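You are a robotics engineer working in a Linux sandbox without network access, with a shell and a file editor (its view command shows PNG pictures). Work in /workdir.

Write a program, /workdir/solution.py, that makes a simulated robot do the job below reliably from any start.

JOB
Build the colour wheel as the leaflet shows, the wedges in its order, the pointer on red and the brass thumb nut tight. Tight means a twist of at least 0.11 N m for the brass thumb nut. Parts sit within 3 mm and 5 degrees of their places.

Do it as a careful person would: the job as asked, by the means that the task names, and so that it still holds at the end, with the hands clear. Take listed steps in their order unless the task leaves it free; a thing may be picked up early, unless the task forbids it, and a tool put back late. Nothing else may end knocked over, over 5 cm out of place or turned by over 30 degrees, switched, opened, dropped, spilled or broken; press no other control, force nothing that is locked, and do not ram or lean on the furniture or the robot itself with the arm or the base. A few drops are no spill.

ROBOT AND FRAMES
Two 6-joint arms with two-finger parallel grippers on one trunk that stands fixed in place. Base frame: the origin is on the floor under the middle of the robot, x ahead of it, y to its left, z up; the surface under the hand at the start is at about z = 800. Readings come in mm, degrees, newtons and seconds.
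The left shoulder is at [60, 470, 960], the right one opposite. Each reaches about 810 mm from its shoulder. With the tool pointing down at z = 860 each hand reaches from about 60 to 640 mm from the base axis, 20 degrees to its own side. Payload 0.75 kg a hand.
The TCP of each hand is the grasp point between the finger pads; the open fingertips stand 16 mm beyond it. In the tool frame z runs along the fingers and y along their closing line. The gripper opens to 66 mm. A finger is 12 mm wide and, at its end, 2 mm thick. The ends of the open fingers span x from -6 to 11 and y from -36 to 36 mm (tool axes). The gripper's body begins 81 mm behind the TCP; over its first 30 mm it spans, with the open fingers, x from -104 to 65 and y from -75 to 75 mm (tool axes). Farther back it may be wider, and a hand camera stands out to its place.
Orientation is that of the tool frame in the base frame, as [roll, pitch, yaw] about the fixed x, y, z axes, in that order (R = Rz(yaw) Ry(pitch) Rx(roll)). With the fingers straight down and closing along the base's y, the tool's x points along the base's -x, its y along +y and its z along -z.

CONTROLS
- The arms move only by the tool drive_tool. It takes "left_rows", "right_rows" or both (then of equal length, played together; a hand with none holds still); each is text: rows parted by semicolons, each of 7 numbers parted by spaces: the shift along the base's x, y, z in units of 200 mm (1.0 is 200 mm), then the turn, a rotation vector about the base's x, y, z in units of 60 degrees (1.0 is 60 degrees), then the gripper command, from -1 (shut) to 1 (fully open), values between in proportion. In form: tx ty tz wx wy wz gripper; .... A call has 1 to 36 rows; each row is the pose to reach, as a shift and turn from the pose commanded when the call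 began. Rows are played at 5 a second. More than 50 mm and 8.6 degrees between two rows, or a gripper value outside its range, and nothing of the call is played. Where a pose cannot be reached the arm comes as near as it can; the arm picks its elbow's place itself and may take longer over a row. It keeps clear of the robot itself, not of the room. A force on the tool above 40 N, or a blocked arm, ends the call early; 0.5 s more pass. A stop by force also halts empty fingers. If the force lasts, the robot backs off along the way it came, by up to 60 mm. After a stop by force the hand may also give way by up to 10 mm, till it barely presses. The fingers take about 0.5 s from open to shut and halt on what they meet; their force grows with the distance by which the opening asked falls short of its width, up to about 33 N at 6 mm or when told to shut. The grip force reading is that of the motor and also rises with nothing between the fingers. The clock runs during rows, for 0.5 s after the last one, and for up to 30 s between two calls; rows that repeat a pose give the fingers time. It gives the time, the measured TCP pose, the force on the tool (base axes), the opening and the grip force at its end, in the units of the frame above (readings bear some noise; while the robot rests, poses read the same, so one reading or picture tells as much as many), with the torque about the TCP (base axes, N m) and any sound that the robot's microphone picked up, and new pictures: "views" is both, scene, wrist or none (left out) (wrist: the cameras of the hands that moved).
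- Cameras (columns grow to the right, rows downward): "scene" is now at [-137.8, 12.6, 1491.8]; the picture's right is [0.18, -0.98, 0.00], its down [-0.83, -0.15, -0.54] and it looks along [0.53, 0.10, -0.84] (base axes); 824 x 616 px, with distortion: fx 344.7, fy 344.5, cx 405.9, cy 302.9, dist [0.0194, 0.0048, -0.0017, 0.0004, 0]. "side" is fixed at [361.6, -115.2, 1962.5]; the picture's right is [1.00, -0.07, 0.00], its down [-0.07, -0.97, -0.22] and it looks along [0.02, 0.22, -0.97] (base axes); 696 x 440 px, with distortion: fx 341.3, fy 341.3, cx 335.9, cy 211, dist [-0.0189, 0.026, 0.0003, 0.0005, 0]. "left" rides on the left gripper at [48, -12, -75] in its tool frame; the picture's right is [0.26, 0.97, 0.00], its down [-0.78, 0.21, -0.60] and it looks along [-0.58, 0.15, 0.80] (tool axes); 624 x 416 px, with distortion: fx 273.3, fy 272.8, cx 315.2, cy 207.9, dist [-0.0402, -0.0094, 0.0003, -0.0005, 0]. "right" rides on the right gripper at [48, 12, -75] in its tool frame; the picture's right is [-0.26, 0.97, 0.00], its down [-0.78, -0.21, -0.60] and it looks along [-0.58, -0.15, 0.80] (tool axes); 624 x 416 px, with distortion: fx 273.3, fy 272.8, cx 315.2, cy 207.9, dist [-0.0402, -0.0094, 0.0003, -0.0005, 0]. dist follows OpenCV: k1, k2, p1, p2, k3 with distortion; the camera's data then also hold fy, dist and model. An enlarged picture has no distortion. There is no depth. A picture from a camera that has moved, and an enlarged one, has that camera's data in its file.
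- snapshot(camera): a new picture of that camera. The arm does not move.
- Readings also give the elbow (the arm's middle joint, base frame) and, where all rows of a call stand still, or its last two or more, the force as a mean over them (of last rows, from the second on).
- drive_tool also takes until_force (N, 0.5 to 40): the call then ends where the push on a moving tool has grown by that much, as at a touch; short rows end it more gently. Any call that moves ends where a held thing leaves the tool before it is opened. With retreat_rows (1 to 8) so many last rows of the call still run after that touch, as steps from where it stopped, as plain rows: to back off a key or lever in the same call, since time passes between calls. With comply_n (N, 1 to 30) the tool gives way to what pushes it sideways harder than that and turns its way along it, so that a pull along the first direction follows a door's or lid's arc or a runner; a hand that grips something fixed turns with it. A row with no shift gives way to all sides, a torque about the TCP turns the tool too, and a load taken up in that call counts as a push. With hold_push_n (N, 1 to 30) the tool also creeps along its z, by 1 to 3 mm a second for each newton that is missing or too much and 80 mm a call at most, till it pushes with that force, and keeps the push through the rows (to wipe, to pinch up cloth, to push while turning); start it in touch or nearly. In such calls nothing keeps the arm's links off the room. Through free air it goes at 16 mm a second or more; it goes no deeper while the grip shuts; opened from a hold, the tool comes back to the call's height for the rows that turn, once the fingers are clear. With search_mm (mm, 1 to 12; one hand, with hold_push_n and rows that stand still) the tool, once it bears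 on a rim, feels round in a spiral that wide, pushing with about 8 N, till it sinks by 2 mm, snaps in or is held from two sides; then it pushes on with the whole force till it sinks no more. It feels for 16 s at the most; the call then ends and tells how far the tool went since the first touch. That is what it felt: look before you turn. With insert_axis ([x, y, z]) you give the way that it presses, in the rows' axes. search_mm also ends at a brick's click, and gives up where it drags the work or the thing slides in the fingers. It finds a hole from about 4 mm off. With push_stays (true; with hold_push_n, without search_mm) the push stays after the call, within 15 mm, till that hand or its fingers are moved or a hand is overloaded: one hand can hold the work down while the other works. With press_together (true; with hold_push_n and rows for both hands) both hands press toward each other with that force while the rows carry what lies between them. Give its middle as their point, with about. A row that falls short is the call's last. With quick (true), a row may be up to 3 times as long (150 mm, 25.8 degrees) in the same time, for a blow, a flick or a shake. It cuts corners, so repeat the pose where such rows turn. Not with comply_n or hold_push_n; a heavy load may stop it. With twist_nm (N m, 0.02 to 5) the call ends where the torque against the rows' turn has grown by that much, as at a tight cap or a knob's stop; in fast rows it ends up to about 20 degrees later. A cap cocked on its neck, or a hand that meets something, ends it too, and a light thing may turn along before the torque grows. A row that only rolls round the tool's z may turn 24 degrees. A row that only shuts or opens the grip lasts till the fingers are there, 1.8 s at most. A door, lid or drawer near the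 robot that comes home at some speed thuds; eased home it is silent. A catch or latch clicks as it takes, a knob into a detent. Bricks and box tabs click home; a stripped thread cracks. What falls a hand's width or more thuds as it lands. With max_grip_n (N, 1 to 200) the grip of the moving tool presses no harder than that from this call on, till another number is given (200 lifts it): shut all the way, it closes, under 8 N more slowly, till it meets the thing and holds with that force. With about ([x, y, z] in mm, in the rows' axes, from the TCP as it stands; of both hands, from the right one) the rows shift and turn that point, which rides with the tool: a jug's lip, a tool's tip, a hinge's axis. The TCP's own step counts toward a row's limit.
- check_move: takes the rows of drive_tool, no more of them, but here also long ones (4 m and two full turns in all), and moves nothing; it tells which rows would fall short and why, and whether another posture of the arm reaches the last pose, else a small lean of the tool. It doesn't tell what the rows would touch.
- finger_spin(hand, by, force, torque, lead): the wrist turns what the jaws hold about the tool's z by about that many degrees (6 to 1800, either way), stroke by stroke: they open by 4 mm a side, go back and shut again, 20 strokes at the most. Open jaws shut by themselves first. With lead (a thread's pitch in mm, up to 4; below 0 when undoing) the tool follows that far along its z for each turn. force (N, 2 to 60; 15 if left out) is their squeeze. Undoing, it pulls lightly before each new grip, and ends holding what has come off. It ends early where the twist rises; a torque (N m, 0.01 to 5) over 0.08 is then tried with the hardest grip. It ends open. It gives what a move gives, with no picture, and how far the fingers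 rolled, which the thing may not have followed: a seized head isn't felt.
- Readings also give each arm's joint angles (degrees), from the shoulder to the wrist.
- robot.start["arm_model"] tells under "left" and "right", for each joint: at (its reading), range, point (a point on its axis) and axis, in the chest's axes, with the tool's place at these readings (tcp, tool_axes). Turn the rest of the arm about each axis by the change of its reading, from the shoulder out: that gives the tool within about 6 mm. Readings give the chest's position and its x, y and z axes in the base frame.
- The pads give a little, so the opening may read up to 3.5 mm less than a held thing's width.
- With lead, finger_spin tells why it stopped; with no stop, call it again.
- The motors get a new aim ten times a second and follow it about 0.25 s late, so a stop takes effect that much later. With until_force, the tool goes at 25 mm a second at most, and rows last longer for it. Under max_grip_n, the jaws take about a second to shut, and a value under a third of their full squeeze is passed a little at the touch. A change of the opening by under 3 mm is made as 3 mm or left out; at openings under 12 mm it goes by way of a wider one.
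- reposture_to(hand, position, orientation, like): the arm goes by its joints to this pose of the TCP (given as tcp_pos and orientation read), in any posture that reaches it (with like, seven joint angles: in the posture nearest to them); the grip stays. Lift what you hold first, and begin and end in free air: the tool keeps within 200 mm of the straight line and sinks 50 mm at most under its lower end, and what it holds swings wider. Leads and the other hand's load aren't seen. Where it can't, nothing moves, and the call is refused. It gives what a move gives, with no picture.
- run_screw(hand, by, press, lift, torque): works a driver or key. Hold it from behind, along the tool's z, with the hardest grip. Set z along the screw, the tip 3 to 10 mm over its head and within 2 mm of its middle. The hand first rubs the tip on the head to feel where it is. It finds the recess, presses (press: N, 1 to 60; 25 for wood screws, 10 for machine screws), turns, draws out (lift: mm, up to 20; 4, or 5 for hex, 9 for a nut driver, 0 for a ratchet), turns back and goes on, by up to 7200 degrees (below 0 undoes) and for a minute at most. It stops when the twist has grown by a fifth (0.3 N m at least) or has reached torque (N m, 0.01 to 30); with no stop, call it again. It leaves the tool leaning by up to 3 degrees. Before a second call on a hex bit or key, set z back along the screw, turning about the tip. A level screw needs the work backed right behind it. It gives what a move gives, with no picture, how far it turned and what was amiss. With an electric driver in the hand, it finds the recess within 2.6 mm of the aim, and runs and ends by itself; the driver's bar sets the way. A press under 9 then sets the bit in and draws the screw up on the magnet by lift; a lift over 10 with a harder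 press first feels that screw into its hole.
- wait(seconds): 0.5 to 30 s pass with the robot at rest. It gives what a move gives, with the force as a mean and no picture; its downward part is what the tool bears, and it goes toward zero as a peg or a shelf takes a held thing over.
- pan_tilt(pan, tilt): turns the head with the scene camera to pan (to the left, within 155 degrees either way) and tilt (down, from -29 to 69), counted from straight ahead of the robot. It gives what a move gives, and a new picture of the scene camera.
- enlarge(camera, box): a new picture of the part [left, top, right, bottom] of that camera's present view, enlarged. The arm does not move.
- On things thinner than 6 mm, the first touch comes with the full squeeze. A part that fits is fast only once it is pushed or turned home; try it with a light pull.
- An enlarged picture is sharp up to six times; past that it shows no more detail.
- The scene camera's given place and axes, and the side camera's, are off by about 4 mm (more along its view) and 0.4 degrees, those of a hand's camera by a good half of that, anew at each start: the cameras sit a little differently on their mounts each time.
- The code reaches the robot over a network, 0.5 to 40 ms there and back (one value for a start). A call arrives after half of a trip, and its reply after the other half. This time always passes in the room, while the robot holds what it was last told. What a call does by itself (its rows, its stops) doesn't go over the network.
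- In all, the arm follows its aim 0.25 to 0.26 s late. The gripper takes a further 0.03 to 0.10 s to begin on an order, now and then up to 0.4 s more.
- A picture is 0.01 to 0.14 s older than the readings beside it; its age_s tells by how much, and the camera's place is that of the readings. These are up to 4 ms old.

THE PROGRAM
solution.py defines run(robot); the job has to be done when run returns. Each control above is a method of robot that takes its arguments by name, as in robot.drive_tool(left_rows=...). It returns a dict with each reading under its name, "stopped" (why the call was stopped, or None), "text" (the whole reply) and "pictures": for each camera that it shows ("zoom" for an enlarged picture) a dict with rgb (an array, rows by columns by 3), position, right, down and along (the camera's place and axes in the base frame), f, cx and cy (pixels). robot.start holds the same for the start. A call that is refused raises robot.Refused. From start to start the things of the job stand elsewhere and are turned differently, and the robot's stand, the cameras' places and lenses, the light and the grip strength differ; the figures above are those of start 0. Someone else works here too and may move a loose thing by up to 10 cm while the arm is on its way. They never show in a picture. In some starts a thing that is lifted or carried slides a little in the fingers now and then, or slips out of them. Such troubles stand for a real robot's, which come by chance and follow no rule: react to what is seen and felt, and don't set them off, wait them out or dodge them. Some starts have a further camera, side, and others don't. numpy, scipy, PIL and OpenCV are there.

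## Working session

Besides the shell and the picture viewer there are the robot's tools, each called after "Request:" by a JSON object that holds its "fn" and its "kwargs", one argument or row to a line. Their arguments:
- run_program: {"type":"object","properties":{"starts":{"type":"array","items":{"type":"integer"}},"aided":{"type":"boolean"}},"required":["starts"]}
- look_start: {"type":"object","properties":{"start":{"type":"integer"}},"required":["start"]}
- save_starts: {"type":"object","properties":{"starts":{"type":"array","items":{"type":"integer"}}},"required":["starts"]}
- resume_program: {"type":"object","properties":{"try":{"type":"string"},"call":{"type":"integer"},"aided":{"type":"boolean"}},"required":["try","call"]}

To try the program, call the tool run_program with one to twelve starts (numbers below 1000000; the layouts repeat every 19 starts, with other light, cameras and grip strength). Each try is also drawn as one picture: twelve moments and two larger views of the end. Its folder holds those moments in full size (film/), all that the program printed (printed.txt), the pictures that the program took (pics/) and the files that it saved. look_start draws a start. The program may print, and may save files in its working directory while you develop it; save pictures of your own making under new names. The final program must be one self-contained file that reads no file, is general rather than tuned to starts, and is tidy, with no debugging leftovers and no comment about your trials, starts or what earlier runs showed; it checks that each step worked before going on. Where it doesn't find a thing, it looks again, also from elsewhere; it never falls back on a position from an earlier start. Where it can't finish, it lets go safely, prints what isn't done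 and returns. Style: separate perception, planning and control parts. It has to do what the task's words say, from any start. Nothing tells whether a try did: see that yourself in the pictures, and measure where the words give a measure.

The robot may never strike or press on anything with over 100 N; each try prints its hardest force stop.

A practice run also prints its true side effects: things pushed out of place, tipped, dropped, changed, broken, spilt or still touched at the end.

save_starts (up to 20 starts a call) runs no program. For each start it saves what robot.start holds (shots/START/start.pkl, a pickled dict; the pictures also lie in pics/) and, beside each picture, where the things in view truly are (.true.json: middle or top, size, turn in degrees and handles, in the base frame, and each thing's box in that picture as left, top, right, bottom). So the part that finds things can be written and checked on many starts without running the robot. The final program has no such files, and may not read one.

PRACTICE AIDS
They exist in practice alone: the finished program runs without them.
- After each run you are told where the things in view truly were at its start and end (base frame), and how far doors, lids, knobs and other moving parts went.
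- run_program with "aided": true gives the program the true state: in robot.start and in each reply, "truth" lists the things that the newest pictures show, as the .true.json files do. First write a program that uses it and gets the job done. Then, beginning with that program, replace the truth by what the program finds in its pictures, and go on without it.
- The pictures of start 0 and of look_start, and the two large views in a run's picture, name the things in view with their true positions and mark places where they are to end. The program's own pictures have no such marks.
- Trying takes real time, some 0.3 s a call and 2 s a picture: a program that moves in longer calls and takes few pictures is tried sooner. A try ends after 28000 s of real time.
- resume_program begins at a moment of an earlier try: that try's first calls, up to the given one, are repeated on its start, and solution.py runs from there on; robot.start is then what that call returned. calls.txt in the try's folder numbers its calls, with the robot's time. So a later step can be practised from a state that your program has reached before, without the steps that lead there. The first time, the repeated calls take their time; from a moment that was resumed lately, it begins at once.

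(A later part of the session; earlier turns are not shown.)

Request:
{"fn": "run_program", "kwargs": {
  "starts": [13,12,16,5,8,9]
}}

```text
start 13: the program ran to its end; ended at 2735 s after 1510 calls; force stops 0; side effects: none; picture: runs/020_start13/film.png
truly, at the start (base frame, mm): colour wheel base middle [516.0, -30.0, 843.0], turned -90.0 degrees; red wedge middle [646.0, -192.0, 818.0], turned -154.0 degrees; orange wedge middle [423.0, 160.0, 820.0], turned 13.0 degrees; yellow wedge middle [568.0, 230.0, 820.0], turned -10.0 degrees; green wedge middle [471.0, -180.0, 820.0], turned 170.0 degrees; teal wedge middle [643.0, 123.0, 821.0], turned 89.0 degrees; blue wedge middle [471.0, -325.0, 820.0], turned 86.0 degrees; purple wedge middle [500.0, 218.0, 820.0], turned -177.0 degrees; pink wedge middle [566.0, -178.0, 820.0], turned 170.0 degrees; grey hub middle [487.0, 311.0, 823.0], turned -18.0 degrees; white pointer middle [549.0, -402.0, 814.0], turned 6.0 degrees; brass thumb nut middle [639.0, 282.0, 814.0], turned -72.0 degrees; colour wheel work board middle [516.0, -30.0, 804.0], turned -90.0 degrees
truly, at the end (base frame, mm): colour wheel base middle [507.0, -62.0, 843.0], turned -119.0 degrees; red wedge middle [566.0, -95.0, 835.0], turned -29.0 degrees; orange wedge middle [525.0, -127.0, 835.0], turned -74.0 degrees; yellow wedge middle [475.0, -121.0, 835.0], turned -119.0 degrees; green wedge middle [443.0, -81.0, 835.0], turned -164.0 degrees; teal wedge middle [449.0, -30.0, 835.0], turned 151.0 degrees; blue wedge middle [489.0, 2.0, 835.0], turned 106.0 degrees; purple wedge middle [539.0, -4.0, 835.0], turned 61.0 degrees; pink wedge middle [572.0, -45.0, 835.0], turned 16.0 degrees; grey hub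 middle [507.0, -62.0, 838.0], turned 3.0 degrees; white pointer middle [520.0, -71.0, 857.0], turned -124.0 degrees; brass thumb nut middle [507.0, -62.0, 872.0], turned 58.0 degrees
The orange does not sit in its place.
Trying again: the fingers missed the orange
Trying again: the right arm stopped early: stopped in row 10 (right hand): the held thing left the tool; the commanded pose is now the measured one
A part has slipped from the fingers.
Trying again: the nut caught on the post
Trying again: the nut caught on the post
Trying again: the right arm stopped early: stopped in row 15 (right hand): the held thing left the tool; the commanded pose is now the measured one
Trying again: the right arm stopped early: stopped in row 13 (right hand): the held thing left the tool; the commanded pose is now the measured one
Trying again: the right arm stopped early: stopped in row 16 (right hand): the held thing left the tool; the commanded pose is now the measured one
Trying again: the purple wedge did not go into its pocket
undone ['put on the purple', 'turn the pointer to red', 'tighten the nut']

start 12: the program ran to its end; ended at 1100 s after 635 calls; force stops 0; side effects: none; picture: runs/020_start12/film.png
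truly, at the start (base frame, mm): colour wheel base middle [466.0, -30.0, 843.0], turned -90.0 degrees; red wedge middle [396.0, -295.0, 820.0], turned 31.0 degrees; orange wedge middle [372.0, 125.0, 820.0], turned -57.0 degrees; yellow wedge middle [384.0, 240.0, 820.0], turned 22.0 degrees; green wedge middle [452.0, -194.0, 820.0], turned 15.0 degrees; teal wedge middle [473.0, 182.0, 820.0], turned -20.0 degrees; blue wedge middle [403.0, -391.0, 820.0], turned 175.0 degrees; purple wedge middle [368.0, 353.0, 820.0], turned -20.0 degrees; pink wedge middle [582.0, -195.0, 820.0], turned -88.0 degrees; grey hub middle [558.0, 356.0, 823.0], turned -118.0 degrees; white pointer middle [588.0, -307.0, 812.0], turned 179.0 degrees; brass thumb nut middle [584.0, 173.0, 815.0], turned 159.0 degrees; colour wheel work board middle [466.0, -30.0, 804.0], turned -90.0 degrees
truly, at the end (base frame, mm): colour wheel base middle [468.0, -54.0, 843.0], turned -111.0 degrees; red wedge middle [530.0, -79.0, 835.0], turned -21.0 degrees; orange wedge middle [495.0, -115.0, 835.0], turned -66.0 degrees; yellow wedge middle [444.0, -116.0, 835.0], turned -111.0 degrees; green wedge middle [407.0, -81.0, 835.0], turned -156.0 degrees; teal wedge middle [406.0, -30.0, 835.0], turned 159.0 degrees; blue wedge middle [441.0, 7.0, 835.0], turned 114.0 degrees; purple wedge middle [492.0, 8.0, 835.0], turned 69.0 degrees; pink wedge middle [529.0, -28.0, 835.0], turned 23.0 degrees; grey hub middle [468.0, -54.0, 838.0], turned 115.0 degrees; white pointer middle [483.0, -60.0, 857.0], turned -110.0 degrees; brass thumb nut middle [468.0, -54.0, 871.0], turned -144.0 degrees
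Trying again: the right arm stopped early: stopped in row 15 (right hand): the held thing left the tool; the commanded pose is now the measured one
Trying again: the right arm stopped early: stopped in row 13 (right hand): the held thing left the tool; the commanded pose is now the measured one
undone []

start 16: the program ran to its end; ended at 1440 s after 795 calls; force stops 0; side effects: none; picture: runs/020_start16/film.png
truly, at the start (base frame, mm): colour wheel base middle [466.0, 20.0, 843.0], turned -90.0 degrees; red wedge middle [471.0, -390.0, 818.0], turned 76.0 degrees; orange wedge middle [421.0, 175.0, 820.0], turned 180.0 degrees; yellow wedge middle [552.0, 276.0, 820.0], turned 18.0 degrees; green wedge middle [421.0, -130.0, 820.0], turned 170.0 degrees; teal wedge middle [495.0, 193.0, 820.0], turned 81.0 degrees; blue wedge middle [382.0, -296.0, 820.0], turned 146.0 degrees; purple wedge middle [380.0, 265.0, 820.0], turned 13.0 degrees; pink wedge middle [516.0, -128.0, 820.0], turned 170.0 degrees; grey hub middle [471.0, 380.0, 823.0], turned -110.0 degrees; white pointer middle [547.0, -401.0, 811.0], turned -169.0 degrees; brass thumb nut middle [389.0, 366.0, 817.0], turned -8.0 degrees; colour wheel work board middle [466.0, 20.0, 804.0], turned -90.0 degrees
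truly, at the end (base frame, mm): colour wheel base middle [481.0, -16.0, 843.0], turned -103.0 degrees; red wedge middle [547.0, -31.0, 835.0], turned -14.0 degrees; orange wedge middle [516.0, -72.0, 835.0], turned -59.0 degrees; yellow wedge middle [466.0, -80.0, 835.0], turned -103.0 degrees; green wedge middle [424.0, -50.0, 835.0], turned -148.0 degrees; teal wedge middle [417.0, 0.0, 835.0], turned 167.0 degrees; blue wedge middle [447.0, 42.0, 835.0], turned 121.0 degrees; purple wedge middle [428.0, 351.0, 820.0], turned -180.0 degrees; pink wedge middle [538.0, 20.0, 835.0], turned 31.0 degrees; grey hub middle [481.0, -15.0, 838.0], turned 96.0 degrees; white pointer middle [468.0, -25.0, 857.0], turned 126.0 degrees; brass thumb nut middle [481.0, -16.0, 872.0], turned -12.0 degrees
Trying again: the base is not where it was
Trying again: the right arm stopped early: stopped in row 13 (right hand): the held thing left the tool; the commanded pose is now the measured one
Trying again: the right arm stopped early: stopped in row 5 (right hand): the held thing left the tool; the commanded pose is now the measured one
Trying again: the right arm stopped early: stopped in row 13 (right hand): the held thing left the tool; the commanded pose is now the measured one
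Trying again: the right arm stopped early: stopped in row 16 (right hand): the held thing left the tool; the commanded pose is now the measured one
Trying again: the right arm stopped early: stopped in row 16 (right hand): the held thing left the tool; the commanded pose is now the measured one
The pointer does not sit in its place.
undone ['put on the purple', 'put on the pointer', 'tighten the nut']

start 5: the program ran to its end; ended at 594 s after 299 calls; force stops 0; side effects: none; picture: runs/020_start5/film.png
truly, at the start (base frame, mm): colour wheel base middle [466.0, 70.0, 843.0], turned -90.0 degrees; red wedge middle [516.0, -175.0, 820.0], turned 0.0 degrees; orange wedge middle [450.0, 393.0, 820.0], turned 149.0 degrees; yellow wedge middle [433.0, 301.0, 820.0], turned -87.0 degrees; green wedge middle [421.0, -80.0, 820.0], turned 170.0 degrees; teal wedge middle [573.0, 216.0, 820.0], turned 115.0 degrees; blue wedge middle [379.0, -185.0, 820.0], turned 44.0 degrees; purple wedge middle [368.0, 417.0, 820.0], turned 172.0 degrees; pink wedge middle [574.0, -78.0, 820.0], turned 118.0 degrees; grey hub middle [540.0, 326.0, 823.0], turned 43.0 degrees; white pointer middle [520.0, -336.0, 812.0], turned -87.0 degrees; brass thumb nut middle [360.0, 288.0, 817.0], turned 72.0 degrees; colour wheel work board middle [466.0, 70.0, 804.0], turned -90.0 degrees
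truly, at the end (base frame, mm): colour wheel base middle [455.0, 74.0, 843.0], turned -83.0 degrees; red wedge middle [521.0, 82.0, 835.0], turned 7.0 degrees; orange wedge middle [509.0, 33.0, 835.0], turned -38.0 degrees; yellow wedge middle [433.0, 301.0, 820.0], turned -87.0 degrees; green wedge middle [421.0, -80.0, 820.0], turned 170.0 degrees; teal wedge middle [573.0, 216.0, 820.0], turned 115.0 degrees; blue wedge middle [379.0, -185.0, 820.0], turned 44.0 degrees; purple wedge middle [368.0, 417.0, 820.0], turned 172.0 degrees; pink wedge middle [574.0, -78.0, 820.0], turned 118.0 degrees; grey hub middle [540.0, 326.0, 823.0], turned 43.0 degrees; white pointer middle [521.0, -336.0, 812.0], turned -87.0 degrees; brass thumb nut middle [360.0, 288.0, 817.0], turned 72.0 degrees
The orange does not sit in its place.
Trying again: the fingers missed the orange
Trying again: the fingers missed the orange
Trying again: the fingers missed the orange
Trying again: the fingers missed the orange
Trying again: the fingers missed the orange
Trying again: the fingers missed the orange
The orange does not sit in its place.
The orange does not sit in its place.
Trying again: the fingers missed the orange
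Trying again: the fingers missed the orange
Trying again: the fingers missed the orange
Trying again: the fingers missed the orange
undone ['put on the orange', 'put on the yellow', 'put on the green', 'put on the teal', 'put on the blue', 'put on the purple', 'put on the pink', 'put on the hub', 'put on the pointer', 'put on the nut', 'tighten the nut']

start 8: the program ran to its end; ended at 1006 s after 574 calls; force stops 0; side effects: none; picture: runs/020_start8/film.png
truly, at the start (base frame, mm): colour wheel base middle [465.0, 60.0, 843.0], turned -90.0 degrees; red wedge middle [545.0, -190.0, 820.0], turned -86.0 degrees; orange wedge middle [409.0, 217.0, 820.0], turned 147.0 degrees; yellow wedge middle [544.0, 318.0, 820.0], turned 25.0 degrees; green wedge middle [421.0, -91.0, 820.0], turned 170.0 degrees; teal wedge middle [562.0, 217.0, 820.0], turned 107.0 degrees; blue wedge middle [435.0, -218.0, 820.0], turned -76.0 degrees; purple wedge middle [419.0, 319.0, 820.0], turned -10.0 degrees; pink wedge middle [516.0, -88.0, 820.0], turned 170.0 degrees; grey hub middle [582.0, 446.0, 822.0], turned 60.0 degrees; white pointer middle [516.0, -298.0, 814.0], turned 83.0 degrees; brass thumb nut middle [364.0, 470.0, 809.0], turned 146.0 degrees; colour wheel work board middle [465.0, 60.0, 804.0], turned -90.0 degrees
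truly, at the end (base frame, mm): colour wheel base middle [448.0, 64.0, 843.0], turned -110.0 degrees; red wedge middle [510.0, 41.0, 835.0], turned -20.0 degrees; orange wedge middle [476.0, 4.0, 835.0], turned -65.0 degrees; yellow wedge middle [425.0, 2.0, 835.0], turned -110.0 degrees; green wedge middle [387.0, 36.0, 835.0], turned -155.0 degrees; teal wedge middle [386.0, 87.0, 835.0], turned 160.0 degrees; blue wedge middle [420.0, 125.0, 835.0], turned 115.0 degrees; purple wedge middle [470.0, 127.0, 835.0], turned 70.0 degrees; pink wedge middle [508.0, 92.0, 835.0], turned 25.0 degrees; grey hub middle [447.0, 64.0, 838.0], turned -27.0 degrees; white pointer middle [463.0, 59.0, 857.0], turned -109.0 degrees; brass thumb nut middle [448.0, 64.0, 871.0], turned 7.0 degrees
Trying again: the left arm stopped early: stopped in row 16 (left hand): the held thing left the tool; the commanded pose is now the measured one
A part has slipped from the fingers.
Trying again: the right arm stopped early: stopped in row 1 (right hand): the held thing left the tool; the commanded pose is now the measured one
A part has slipped from the fingers.
undone []

start 9: the program ran to its end; ended at 535 s after 317 calls; force stops 0; side effects: none; picture: runs/020_start9/film.png
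truly, at the start (base frame, mm): colour wheel base middle [466.0, -30.0, 843.0], turned -90.0 degrees; red wedge middle [563.0, -435.0, 819.0], turned -129.0 degrees; orange wedge middle [440.0, 123.0, 820.0], turned 99.0 degrees; yellow wedge middle [566.0, 236.0, 820.0], turned 130.0 degrees; green wedge middle [421.0, -180.0, 820.0], turned 170.0 degrees; teal wedge middle [399.0, 330.0, 820.0], turned -158.0 degrees; blue wedge middle [539.0, -303.0, 820.0], turned 91.0 degrees; purple wedge middle [508.0, 338.0, 820.0], turned 95.0 degrees; pink wedge middle [516.0, -178.0, 820.0], turned 170.0 degrees; grey hub middle [595.0, 331.0, 821.0], turned -80.0 degrees; white pointer middle [451.0, -403.0, 814.0], turned 125.0 degrees; brass thumb nut middle [404.0, 181.0, 817.0], turned 174.0 degrees; colour wheel work board middle [466.0, -30.0, 804.0], turned -90.0 degrees
truly, at the end (base frame, mm): colour wheel base middle [454.0, -21.0, 843.0], turned -90.0 degrees; red wedge middle [521.0, -22.0, 835.0], turned 0.0 degrees; orange wedge middle [418.0, -291.0, 820.0], turned -46.0 degrees; yellow wedge middle [566.0, 236.0, 820.0], turned 130.0 degrees; green wedge middle [421.0, -180.0, 820.0], turned 170.0 degrees; teal wedge middle [399.0, 330.0, 820.0], turned -158.0 degrees; blue wedge middle [539.0, -303.0, 820.0], turned 91.0 degrees; purple wedge middle [508.0, 338.0, 820.0], turned 95.0 degrees; pink wedge middle [516.0, -178.0, 820.0], turned 170.0 degrees; grey hub middle [595.0, 331.0, 821.0], turned -81.0 degrees; white pointer middle [451.0, -403.0, 814.0], turned 125.0 degrees; brass thumb nut middle [404.0, 181.0, 817.0], turned 174.0 degrees
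The orange does not sit in its place.
Trying again: the fingers missed the orange
Trying again: the fingers missed the orange
The orange does not sit in its place.
The orange does not sit in its place.
The orange does not sit in its place.
Trying again: the fingers missed the orange
The orange does not sit in its place.
The orange does not sit in its place.
The orange does not sit in its place.
The orange does not sit in its place.
undone ['put on the orange', 'put on the yellow', 'put on the green', 'put on the teal', 'put on the blue', 'put on the purple', 'put on the pink', 'put on the hub', 'put on the pointer', 'put on the nut', 'tighten the nut']
```

```bash
cd /workdir; ls dev; wc -l dev/*.py | tail -40; ls runs | tail -20
```

```text
a_geom.py
armdata.pkl
b19.sh
b_shapes.py
build.sh
c_track.py
d_find.py
dbg.py
e1.py
e2.py
e3.py
e4.py
e_hand.py
e_hand2.py
ed.py
k_kin.py
k_kin_old.py
lib.py
meas.py
mont.py
o0.pkl
o1.pkl
old
p_plan.py
q_arm.py
r0.txt
r1.txt
r_job.py
ref0.pkl
ref1.pkl
s1.py
t1.py
t10.py
t11.py
t12.py
t13.py
t14.py
t15.py
t16.py
t17.py
t18.py
t19.py
t2.py
t20.py
t21.py
t22.py
t23.py
t24.py
t3.py
t4.py
t5.py
t6.py
t7.py
t8.py
t9.py
x0.py
x1.py
x2.py
x3.py
x4.py
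x5.py
x6.py
x7.py
x8.py
y0.py
z_run.py
   353 dev/p_plan.py
   197 dev/q_arm.py
   626 dev/r_job.py
    15 dev/s1.py
    12 dev/t1.py
    25 dev/t10.py
    22 dev/t11.py
    23 dev/t12.py
    28 dev/t13.py
    10 dev/t14.py
     7 dev/t15.py
    10 dev/t16.py
    14 dev/t17.py
    22 dev/t18.py
     9 dev/t19.py
    54 dev/t2.py
     6 dev/t20.py
    16 dev/t21.py
    11 dev/t22.py
    19 dev/t23.py
     6 dev/t24.py
    17 dev/t3.py
    15 dev/t4.py
    37 dev/t5.py
    22 dev/t6.py
    22 dev/t7.py
    15 dev/t8.py
    10 dev/t9.py
    47 dev/x0.py
    63 dev/x1.py
    20 dev/x2.py
     6 dev/x3.py
    35 dev/x4.py
    44 dev/x5.py
    15 dev/x6.py
    10 dev/x7.py
    12 dev/x8.py
     6 dev/y0.py
     6 dev/z_run.py
  3250 total
015_start17
015_start2
015_start4
015_start6
015_start7
016_start7
017_start13
018_start1
018_start12
018_start13
018_start16
018_start23
018_start38
019_start16
020_start12
020_start13
020_start16
020_start5
020_start8
020_start9
```

```bash
cd /workdir/dev; cat r_job.py
```

```text
# =============================================================================
# Control: going to look
# =============================================================================

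class Station:
    """The robot at the bench: moves one arm at a time, and keeps the scene up to date."""

    def __init__(self, robot):
        self.robot = robot
        self.scene = Scene()
        self.arms = [Arm(robot, "left"), Arm(robot, "right")]
        self.busy = None
        self.load = self.held = None
        self.calibrated = []

    def travel(self, arm, goal):
        if self.busy is not arm:
            self.park()
        self.busy = arm
        points = [apply(finger, FINGER.corners) for finger in finger_poses(np.eye(4), arm.gap)]
        points.append(BODY.corners)
        if self.load:
            points.append(apply(self.held, self.load.solid.corners))
        obstacles = [] if self.scene.tray is None else self.scene.obstacles(but=self.load)
        goal = arm.kin.within_reach(goal, 9.0)
        arm.follow(route(arm.kin, arm.tool, goal, np.vstack(points), obstacles), 30.0)

    def park(self):
        """Take the working arm out of the way of the head and the other arm."""
        if self.busy:
            self.travel(self.busy, shift(260, 520 * self.busy.side, 1090) @ DOWN)
        if not self.load:
            self.busy = None

    def look_from_above(self, arm, point, height):
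        toward = bearing(point - arm.kin.shoulder)
        self.travel(arm, shift(point - height / 2 * heading(toward) + height * UP) @ turn_z(toward) @ DOWN)
        return arm.look()

    # --- with the head ------------------------------------------------------

    def look_ahead(self, pan=0):
        self.park()
        return View(self.robot.pan_tilt(pan=pan, tilt=50)["pictures"]["scene"])

    def zoom(self, head, middle, half_size):
        corners = [middle + np.multiply(half_size, signs) for signs in itertools.product((-1, 1), repeat=3)]
        return View(self.robot.enlarge(camera="scene", box=head.box(corners))["pictures"]["zoom"])

    def tray_guesses(self, head):
        if self.scene.tray is not None:
            yield self.scene.tray
        yield detect_tray(head)
        if self.scene.tray is not None:
            view = self.zoom(head, self.scene.tray[:3, 3], (220, 220, 0))
            yield fit_flat(view, self.scene.wheel(), self.scene.tray, 120, range(-40, 41, 5)).pose

    def find_tray(self):
        """Find the tray with the head; gives the whole view, a close one and the tray's pose in it."""
        wheel = self.scene.wheel()
        for pan in (0, 20, -20):
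            head, best = self.look_ahead(pan), (None, Fit(None))
            for guess in self.tray_guesses(head):
                view = self.zoom(head, guess[:3, 3] + 15 * UP, (115, 115, 15))
                fit = fit_flat(view, wheel, guess, 20, range(-15, 16, 3))
                fit = fit_flat(view, wheel, turned_by_colours(view, self.scene, fit.pose), 4, (0,))
                LOG("wheel", self, view, fit)
                best = max(best, (view, fit), key=lambda found: found[1].support)
                if fit.support > 0.66:
                    break
            view, fit = best
            if fit.support > 0.5:
                self.note_tray(flattened(fit.pose, BOARD_Z + PLATE))
                return head, view, fit.pose
        raise Trouble("the base is not to be seen")

    def note_tray(self, tray):
        """The hands are calibrated on the tray, which holds only if it has stayed in its place."""
        move, rotvec = difference(tray, tray if self.scene.tray is None else self.scene.tray)
        moved = np.linalg.norm(move) > 4.0 or np.linalg.norm(rotvec) > 2.0
        for arm in self.arms:
            arm.kin.revert() if moved else arm.kin.confirm()
        self.scene.tray, self.calibrated = tray, [] if moved else self.calibrated

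    def survey(self):
        """Find the tray and the board with the head; gives the head's view."""
        scene = self.scene
        head = self.find_tray()[0]
        guess = scene.board
        if guess is None:
            guess = scene.board = shift(*scene.tray[:2, 3], BOARD_Z - BOARD_SIZE[2] / 2)
        view = self.zoom(head, guess[:3, 3], (190, 490, 0))
        board = Model([(None, BOARD, np.eye(4))], [(TRAY, scene.tray)])
        fit = fit_flat(view, board, guess, 105, (-2, 0, 2))
        LOG("say", "board", fit.pose[:3, 3], yaw_of(fit.pose), fit.support)
        if fit.support > 0.45:
            scene.board = flattened(fit.pose, guess[2, 3])
        return head

    def survey_parts(self, head):
        """Find the loose parts with the head, unless they still show where they were seen before."""
        scene = self.scene
        views = [self.zoom(head, apply(scene.board, [20, 270 * side, 0]), (160, 210, 0)) for side in (1, -1)]
        for part in scene.parts:
            if part.on_tray is None and part is not self.load:
                merit, fit = max((detect(view, part, scene) for view in views), key=lambda found: found[0])
                LOG("survey", part, merit, fit)
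                if merit > 0.55 and (part.pose is None or merit > 0.15 + max(
                        best_fit(view, part, [part.pose], 12, [9, 9, 5, 4, 4, 4])[0] for view in views)):
                    part.pose = fit.pose

    # --- with a hand --------------------------------------------------------

    def find_camera(self, arm):
        """Find how the hand's camera sits, from its view of the fingers against the bare bench."""
        best = 0.0
        for x, y in ((-40, 540), (0, 470), (-40, 600)):
            self.travel(arm, shift(self.scene.board[0, 3] + x, y * arm.side, 900) @ DOWN)
            mount, score = find_mount([arm.look()], arm.given_mount, arm.gap)
            LOG("say", "mount", score, (mount - arm.given_mount)[:3, 3])
            if score > best:
                arm.mount, best = mount, score
            if score > 0.42:
                return

    def calibrate(self, arm):
        """Find where the hand truly is, from a view of the whole tray."""
        if arm not in self.calibrated:
            self.see_tray(arm, self.look_from_above(arm, self.scene.tray[:3, 3], 120), windows=(25,))
            self.calibrated.append(arm)

    def see_tray(self, arm, view, covers=(), windows=(8, 20)):
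        covers = list(covers) + ([(self.load.solid, arm.tool @ self.held)] if self.load else [])
        for window in windows:
            fit = track_tray(view, self.scene, covers, window)
            LOG("tray", self, arm, view, fit, covers)
            if fit.support > 0.48 and fit.count >= 25:
                arm.kin.calibrate(arm.read, self.scene.tray @ inverse(fit.pose) @ arm.tool)
                if arm.kin.is_plausible():
                    return arm.place(view)
                break
        arm.kin.revert()
        self.calibrated = []
        raise Trouble("the base is not where it was")

    def keep_up_with_tray(self, arm):
        """Where the hand has not moved, what has changed in its picture is the tray's place."""
        view = arm.look()
        fit = follow_tray(view, self.scene)
        LOG("tray", self, arm, view, fit, [])
        if fit.support < 0.42:
            raise Trouble("the base is not where it was")
        self.scene.tray = flattened(fit.pose, self.scene.tray[2, 3])

    def see_part(self, arm, part, window):
        """Look at a loose part; gives how it differs from what was believed, or None."""
        view = arm.look(part.pose[:3, 3] if part.solid is NUT else None, window + 18)
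        merit, fit = track_part(view, part, part.pose, window)
        LOG("part", arm, view, part, merit, fit)
        if merit < 0.5:
            return None
        moved = same_way_round(part, fit.pose, part.pose) @ inverse(part.pose)
        part.pose = moved @ part.pose
        return moved

    def see_neighbours(self, arm, part, offset):
        """Look at the loose parts around one; those out of sight are taken to be off as it was."""
        near = [other for other in self.scene.parts if other is not part and other.on_tray is None
                and other.pose is not None and np.linalg.norm((other.pose - part.pose)[:3, 3]) < 115]
        view = arm.look() if near else None
        for other in near:
            merit, fit = track_part(view, other, shift(offset) @ other.pose, 14.0)
            LOG("say", "  neighbour", other.name, round(merit, 2), (fit.pose - other.pose)[:3, 3], offset)
            other.pose = fit.pose if merit > 0.62 else shift(offset) @ other.pose

    def see_load(self, arm, view=None, search=False):
        if view is None or self.load.solid is NUT:
            view = arm.look((arm.tool @ self.held)[:3, 3] if self.load.solid is NUT else None, 24)
        merit, fit = track_held(view, self.load, arm.tool, self.held, search)
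        LOG("held", self, arm, view, merit, fit)
        if merit > 0.35:
            self.held = fit.pose
        return merit > 0.35

    def lookouts(self, near):
        """Pictures in which a missing part may show: from nearby, from the head, from all over."""
        if self.busy and np.linalg.norm(self.busy.tool[:2, 3] - near[:2]) < 150:
            yield self.busy.look()
            yield self.look_from_above(self.busy, near, 140)
        middles = [apply(self.scene.board, [30, y, 10]) for y in (-520, -260, 0, 260, 520)]
        middles.sort(key=lambda middle: np.linalg.norm(middle - near))
        head = self.look_ahead()
        for middle in middles:
            yield self.zoom(head, middle, (190, 180, 0))
        for middle in middles:
            arm = min(self.arms, key=lambda arm: np.linalg.norm(arm.kin.shoulder - middle))
            for aside in (-65, 65):
                yield self.look_from_above(arm, middle + [0, aside, 0], 150)

    def sightings(self, part):
        """Poses at which a part may be, the likeliest first."""
        near = (self.scene.board if part.pose is None else part.pose)[:3, 3]
        if part.pose is not None:
            yield part.pose
        for view in self.lookouts(near):
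            merit, fit = detect(view, part, self.scene)
            if merit < 0.72:
                merit, fit = max((merit, fit), detect(view, part, self.scene, thorough=True),
                                 key=lambda found: found[0])
            LOG("sighting", view, part, merit, fit)
            if merit > 0.55:
                yield fit.pose


# =============================================================================
# Control: the job
# =============================================================================

MOST_STEPS = 110
MOST_PICKS = 12
MOST_STROKES = 18
POINTER_PLAY = 2.8
ENGAGED = 8.0
RUNNING_GRIP = 7
STROKE = 310.0
TIGHT_READING = 0.22


class Job(Station):
    """Builds the wheel step by step, choosing each step from what has been seen."""

    def __init__(self, robot):
        super().__init__(robot)
        self.hub, self.pointer, self.nut = self.scene.parts[-3:]
        self.picks = {part.name: 0 for part in self.scene.parts}
        self.ready = self.inspected = self.tight = self.troubled = False

    def next_step(self):
        missing = [part for part in self.scene.parts if part.on_tray is None]
        if self.troubled:
            return self.recover
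        if not self.ready:
            return self.get_ready
        if self.load:
            return self.place
        if self.pointer_askew():
            return self.align_pointer
        if missing and (missing[0] is not self.hub or self.inspected):
            return lambda: self.pick(missing[0])
        if not missing and not self.tight:
            return self.tighten
        return None if self.inspected else self.inspect

    def build(self):
        for _ in range(MOST_STEPS):
            step = self.next_step()
            if step is None or max(self.picks.values()) > MOST_PICKS:
                return
            LOG("step", self, step)
            try:
                step()
            except (Trouble, self.robot.Refused) as trouble:
                print(f"Trying again: {trouble}")
                LOG("trouble", trouble)
                self.troubled = True

    def undone(self):
        jobs = [f"put on the {part.name}" for part in self.scene.parts if part.on_tray is None]
        jobs += ["turn the pointer to red"] * self.pointer_askew()
        jobs += ["tighten the nut"] * (not self.tight)
        return jobs or ["check the wheel"] * (not self.inspected)

    def pointer_askew(self):
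        place = self.pointer.on_tray
        return place is not None and bool(abs(yaw_of(place)) > POINTER_PLAY)

    def get_ready(self):
        for arm in self.arms:
            arm.regain_aim()
            self.busy = arm
            self.park()
        self.survey()
        for arm in self.arms:
            self.find_camera(arm)
            self.calibrate(arm)
        self.survey_parts(self.survey())
        self.ready = len(self.calibrated) == len(self.arms)

    def inspect(self):
        """Check with the head that everything on the tray is in its place."""
        _, view, tray = self.find_tray()
        self.inspected = True
        for part in self.scene.parts:
            covered = part is self.hub and self.pointer.on_tray is not None
            if part.on_tray is not None and not covered:
                self.note_place(part, seen_on_tray(view, self.scene, part, tray))
                self.inspected &= part.on_tray is not None

    def note_place(self, part, place):
        if place is None:
            part.pose = self.scene.pose_of(part)
        part.on_tray = place

    # --- when something has gone wrong --------------------------------------

    def get_clear(self):
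        """Lift the working hand off whatever it touches, with its load if it still has that."""
        arm = self.busy
        if self.load and arm.gap < 3.0:
            self.load.pose, self.load = arm.tool @ self.held, None
            print("A part has slipped from the fingers.")
        if not self.load and arm.grip < 0 and arm.gap > 3.0:
            arm.set_gap(arm.gap + 10)
        arm.rise(35)
        if not arm.aim_known:
            arm.regain_aim()
        if not self.load:
            arm.set_gap(FULL_GAP)

    def recover(self):
        if self.busy:
            self.get_clear()
            if self.load and not self.see_load(self.busy, search=True):
                self.shed()
        if self.ready:
            self.survey_parts(self.survey())
        self.troubled = self.inspected = False

    def shed(self):
        """Put down what the fingers hold, on the nearest free spot, however it lies in them."""
        arm, part = self.busy, self.load
        spot = Planner(self.scene, self.arms, part).free_spot(arm)
        tool = arm.kin.within_reach(shift(*spot[:2], BOARD_Z + TIP_Z + 14) @ turn_z(yaw_of(arm.tool @ DOWN)) @ DOWN)
        self.travel(arm, shift(45 * UP) @ tool)
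        arm.line(tool, 4.0, free=False)
        self.let_go(arm, 20, 45)

    def leave(self):
        """Let go safely and take the hands away."""
        for _ in range(3):
            try:
                if self.busy and self.troubled:
                    self.get_clear()
                if self.load:
                    self.shed()
                return self.park()
            except (Trouble, self.robot.Refused):
                self.troubled = True

    # --- picking ------------------------------------------------------------

    def close_in(self, part):
        """Bring a hand over the part and look; gives the step that takes it, or None."""
        for _ in range(3):
            step = Planner(self.scene, self.arms, part).from_rest()
            LOG("plan", part, step)
            if step.arm is None:
                return None
            self.travel(step.arm, step.take @ shift(0, 0, -55))
            before = part.pose[:3, 3]
            if self.see_part(step.arm, part, 22.0) is None:
                return None
            self.see_neighbours(step.arm, part, part.pose[:3, 3] - before)
            again = Planner(self.scene, self.arms, part).picking(step.arm, step.grasp, part.pose)
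            if again.cost < step.cost + 1.5 and np.linalg.norm(difference(again.take, step.take)[1]) < 35:
                break
        return again if again.arm else None

    def pick(self, part):
        self.picks[part.name] += 1
        for part.pose in self.sightings(part):
            step = self.close_in(part)
            if step:
                return self.grasp(part, step)
        self.picks[part.name] += MOST_PICKS // 3
        raise Trouble(f"the {part.name} is not to be found within reach")

    def grasp(self, part, step):
        arm = step.arm
        arm.line(arm.kin.within_reach(step.take @ shift(0, 0, -24), 9.0))
        moved = self.see_part(arm, part, 6.0)
        if moved is None:
            raise Trouble(f"the {part.name} is no longer where it was")
        take = shift(apply(moved, step.take[:3, 3]) - step.take[:3, 3]) @ step.take
        if step.gap < FULL_GAP - 3:
            arm.set_gap(step.gap)
        part.takes.append(take)
        arm.line(take, 5.0, free=False)
        if (take - arm.tool)[:3, 3] @ take[:3, 2] < 5.0:
            arm.settle(take, 1.2, 2)
        else:
            arm.bear(0.0)
        LOG("at", arm, take)
        arm.shut(200 if step.grasp.firm else 12)
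        LOG("shut", arm, step.grasp.width)
        if not step.grasp.firm: LOG("pic", arm, "slant")
        if abs(arm.gap - step.grasp.width + 1.5) > (5 if step.grasp.firm else 14):
            arm.set_gap(step.gap)
            raise Trouble(f"the fingers missed the {part.name}")
        self.load, self.held = part, inverse(step.grasp.tool)
        on_post = np.linalg.norm((part.pose - self.scene.tray)[:2, 3]) < 10
        arm.rise(max(25, self.scene.tray[2, 3] + POST_TOP + 8 - part.solid.lowest(part.pose)) if on_post else 25)
        if not self.see_load(arm, search=True):
            raise Trouble(f"the {part.name} is not in the fingers as it should be")
        part.takes.clear()

    # --- placing ------------------------------------------------------------

    def place(self):
        arm, part = self.busy, self.load
        step = Planner(self.scene, self.arms, part).from_hand(arm, Grasp(part.solid, inverse(self.held), arm.gap))
        LOG("plan", part, step)
        if step.arm is None:
            return self.shed()
        if step.spot is not None:
            return self.set_down(arm, step.spot)
        self.calibrate(arm)
        self.inspected = False
        {WEDGE: self.insert_wedge, NUT: self.start_nut}.get(part.solid, self.stack)(arm, step)

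    def let_go(self, arm, play, height):
        arm.set_gap(arm.gap + play)
        self.load.pose, self.load = arm.tool @ self.held, None
        arm.rise(height)
        arm.set_gap(FULL_GAP)

    def set_down(self, arm, spot):
        part, tool = self.load, spot @ inverse(self.held)
        self.travel(arm, shift(24 * UP) @ tool)
        arm.line(shift(-1.0 * UP) @ tool, 5.0, free=False)
        self.let_go(arm, 14, 35)
        part.pose, part.set_downs = levelled(spot), part.set_downs + 1
        part.pose[2, 3] += BOARD_Z - part.solid.lowest(part.pose)

    def tool_for(self, entry):
        """Where the tool is when its load is at that pose relative to its seat."""
        return self.scene.tray @ self.load.seat @ entry @ inverse(self.held)

    def line_up(self, arm, entry, tolerance):
        """Look at the tray and the load, and bring the load to that pose relative to its seat."""
        view, before = arm.look(), self.held
        if not self.see_load(arm, view) or np.linalg.norm(difference(self.held, before)[1]) > 12:
            raise Trouble(f"the {self.load.name} has slid in the fingers")
        self.see_tray(arm, view)
        goal = self.tool_for(entry)
        if arm.kin.spare_reach(goal) < 3:
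            raise Trouble(f"the {self.load.name} is not held so that it reaches its place")
        arm.line(goal, 4.0)
        arm.settle(goal, tolerance)
        LOG("at", arm, goal)

    def press_to(self, arm, entry, speed=3.0):
        """Move the load in touch with the tray; gives how far off it stays, in its seat's axes."""
        goal = self.tool_for(entry)
        arm.line(goal, speed, free=False)
        LOG("at", arm, goal)
        return ((arm.tool - goal) @ self.held)[:3, 3] @ (self.scene.tray @ self.load.seat)[:3, :3]

    def insert_wedge(self, arm, step):
        """Narrow end down into the wide part of the pocket, slide inward, then lay it flat."""
        part, tilt = self.load, tilt_of(step.entry)
        self.travel(arm, self.tool_for(wedge_entry(tilt, ENTRY_PLAY, 32)))
        self.line_up(arm, wedge_entry(tilt, ENTRY_PLAY, 10), 1.2)
        self.line_up(arm, wedge_entry(tilt, ENTRY_PLAY, 8.5), 1.0)
        flattest = next((angle for angle in np.arange(0.0, tilt)
                         if arm.kin.spare_reach(self.tool_for(wedge_entry(angle))) > 8), tilt)
        for inward in (1.5, 3.5):
            floor = self.press_to(arm, wedge_entry(tilt, ENTRY_PLAY, -0.5))[2] - 0.5
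            self.press_to(arm, wedge_entry(tilt, -inward, floor + 0.8), 2.0)
            outward, _, high = self.press_to(arm, wedge_entry(flattest, -inward, -1.0))
            if outward - inward < 1.5 and high < 7.0:
                self.let_go(arm, 9, 35)
                return self.check_seat(arm, part)
            self.press_to(arm, wedge_entry(tilt, ENTRY_PLAY, 6.0))
        raise Trouble(f"the {part.name} wedge did not go into its pocket")

    def lower_over_post(self, arm, entry, ledges):
        """Lower the load past ledges of the post, feeling round where it catches on one."""
        bottom = self.load.solid.lowest(self.load.seat)
        top = POST_TOP - bottom
        self.travel(arm, self.tool_for(shift(0, 0, top + 18) @ entry))
        self.line_up(arm, shift(0, 0, top + 4.5) @ entry, 1.1)
        self.line_up(arm, shift(0, 0, top + 3.5) @ entry, 0.7)
        for ledge in ledges:
            below = shift(0, 0, ledge - ENGAGED - bottom)
            offsets = [np.zeros(3)] + [radius * heading(a) for radius in (1.3, 2.4) for a in range(0, 360, 60)]
            if all(self.press_to(arm, shift(offset) @ below @ entry)[2] > 5.5 for offset in offsets):
                raise Trouble(f"the {self.load.name} caught on the post")

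    def stack(self, arm, step):
        """Lower the part on the post; where it binds, let it slide the rest of the way."""
        part = self.load
        self.lower_over_post(arm, step.entry, (POST_TOP, POST_SHOULDER))
        rest = POST_SHOULDER - ENGAGED - part.solid.lowest(part.seat)
        for height in np.linspace(rest, 0, int(rest / 10) + 2)[1:]:
            if self.press_to(arm, shift(0, 0, height) @ step.entry)[2] > 5.0:
                break
        self.let_go(arm, 9, POST_TOP - part.seat[2, 3] + 20)
        self.check_seat(arm, part)

    def check_seat(self, arm, part):
        view = arm.look()
        self.see_tray(arm, view, [(part.solid, self.scene.tray @ part.seat)])
        part.on_tray = seen_on_tray(view, self.scene, part, self.scene.tray)
        if part.on_tray is None:
            print(f"The {part.name} does not sit in its place.")

    def align_pointer(self):
        """Turn the pointer toward red by shutting the fingers around its tip."""
        if self.tight:
            self.loosen(self.go_to_nut())
        self.inspected = False
        yaw = yaw_of(self.pointer.on_tray)
        wanted = turn_z(yaw - np.clip(yaw, -24, 24)) @ self.pointer.seat
        step = Planner(self.scene, self.arms, self.pointer).nudging(self.scene.tray @ wanted)
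        if step.arm is None:
            raise Trouble("the pointer's tip is out of reach")
        arm = step.arm
        self.calibrate(arm)
        self.travel(arm, step.take @ shift(0, 0, -36))
        self.see_tray(arm, arm.look())
        arm.line(step.take, 4.0)
        arm.settle(step.take, 0.7, weights=(1, 1, 1, 0.4, 0.4, 0.4))
        arm.shut(10)
        arm.set_gap(26)
        arm.rise(40)
        arm.set_gap(FULL_GAP)
        self.pointer.on_tray = wanted
        self.check_seat(arm, self.pointer)

    # --- the nut ------------------------------------------------------------

    def start_nut(self, arm, step):
        """Set the nut on the post and give it its first part of a turn."""
        self.lower_over_post(arm, step.entry, (POST_TOP,))
        down = shift(0, 0, THREAD_LENGTH - 2.0) @ step.entry
        turning = [self.tool_for(down @ turn_z(-angle)) for angle in np.arange(0, step.sweep + 1, 7.5)]
        self.load, self.nut.on_tray = None, shift(0, 0, THREAD_LENGTH) @ self.nut.seat
        arm.follow(turning, 30.0, free=False)
        self.release_nut(arm)

    def nut_height(self):
        return self.nut.on_tray[2, 3] - self.nut.seat[2, 3]

    def nut_grasp(self, arm, wrist, pad_x):
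        middle = self.scene.pose_of(self.nut)[:3, 3]
        depth = 3.8 + 2.5 * ramp(self.nut_height(), 2.5, 8.0)
        return upright_over(arm.kin, middle, wrist) @ shift(-pad_x, 0, depth - TIP_Z)

    def go_to_nut(self):
        """Bring the arm that can be the more upright there over the nut; gives that arm."""
        arm = min(self.arms, key=lambda arm: lean_of(self.nut_grasp(arm, 0, 0)) - 3 * (arm is self.busy))
        self.calibrate(arm)
        self.travel(arm, shift(26 * UP) @ self.nut_grasp(arm, -STROKE / 2, 0))
        arm.set_gap(38)
        self.see_tray(arm, arm.look())
        return arm

    def grip_nut(self, arm, wrist, pad_x, force):
        """Take the nut on the post, at that roll of the wrist and with its axis through the nut."""
        arm.roll_to(wrist)
        self.keep_up_with_tray(arm)
        view = arm.look(self.scene.pose_of(self.nut)[:3, 3], 24)
        self.note_place(self.nut, seen_on_tray(view, self.scene, self.nut, self.scene.tray))
        if self.nut.on_tray is None:
            raise Trouble("the nut is not on the post")
        goal = self.nut_grasp(arm, wrist, pad_x)
        arm.line(shift(0.8 * UP) @ goal, 4.0)
        arm.settle(goal, 1.0, 4, weights=(1, 1, 0.9, 0.4, 0.4, 0.05))
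        LOG("at", arm, goal)
        arm.shut(force)
        if abs(arm.gap - 2 * NUT_RADIUS + 1) > 3:
            raise Trouble("the fingers missed the nut")

    def release_nut(self, arm):
        if arm.aim_known:
            arm.bear(-8.0)
        arm.set_gap(37)
        arm.rise(4.5)
        if not arm.aim_known:
            arm.rise(20)
            arm.regain_aim()

    def tighten(self):
        """Run the nut down stroke by stroke, with a light grip so that the base stays put."""
        self.inspected = False
        arm, heights, force = self.go_to_nut(), [], RUNNING_GRIP
        while not self.tight:
            if len(heights) == MOST_STROKES:
                raise Trouble("the nut does not get tight")
            self.grip_nut(arm, -STROKE / 2, 0.8, force)
            heights.append(self.nut_height())
            arm.bear(-1.0 - 0.35 * lean_of(arm.tool))
            LOG("nut", arm, "start")
            resists = arm.wind(STROKE, 0.09)
            LOG("nut", arm, "end")
            self.release_nut(arm)
            stalls = len(heights) > 2 and heights[-3] - heights[-1] < 0.8
            force = min(force + 4 * stalls, 20)
            if heights[-1] < 5.5 and (resists or stalls):
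                self.tight = self.prove_tight(arm)
            elif resists and stalls:
                self.loosen(arm)
        arm.rise(30)
        arm.set_gap(FULL_GAP)

    def prove_tight(self, arm):
        """With the hardest grip, turn on in small steps until the wrist bears the wanted twist."""
        self.grip_nut(arm, -15, 2.5, 200)
        arm.bear(6.0)
        tight = False
        for _ in range(14):
            arm.roll(2.5, 8)
            tight = arm.twist() > TIGHT_READING
            if tight:
                break
        self.release_nut(arm)
        return tight

    def loosen(self, arm):
        self.grip_nut(arm, 60, 1.5, 200)
        arm.bear(6.0 * self.tight)
        self.tight = False
        arm.roll(-120, 10)
        self.release_nut(arm)
```

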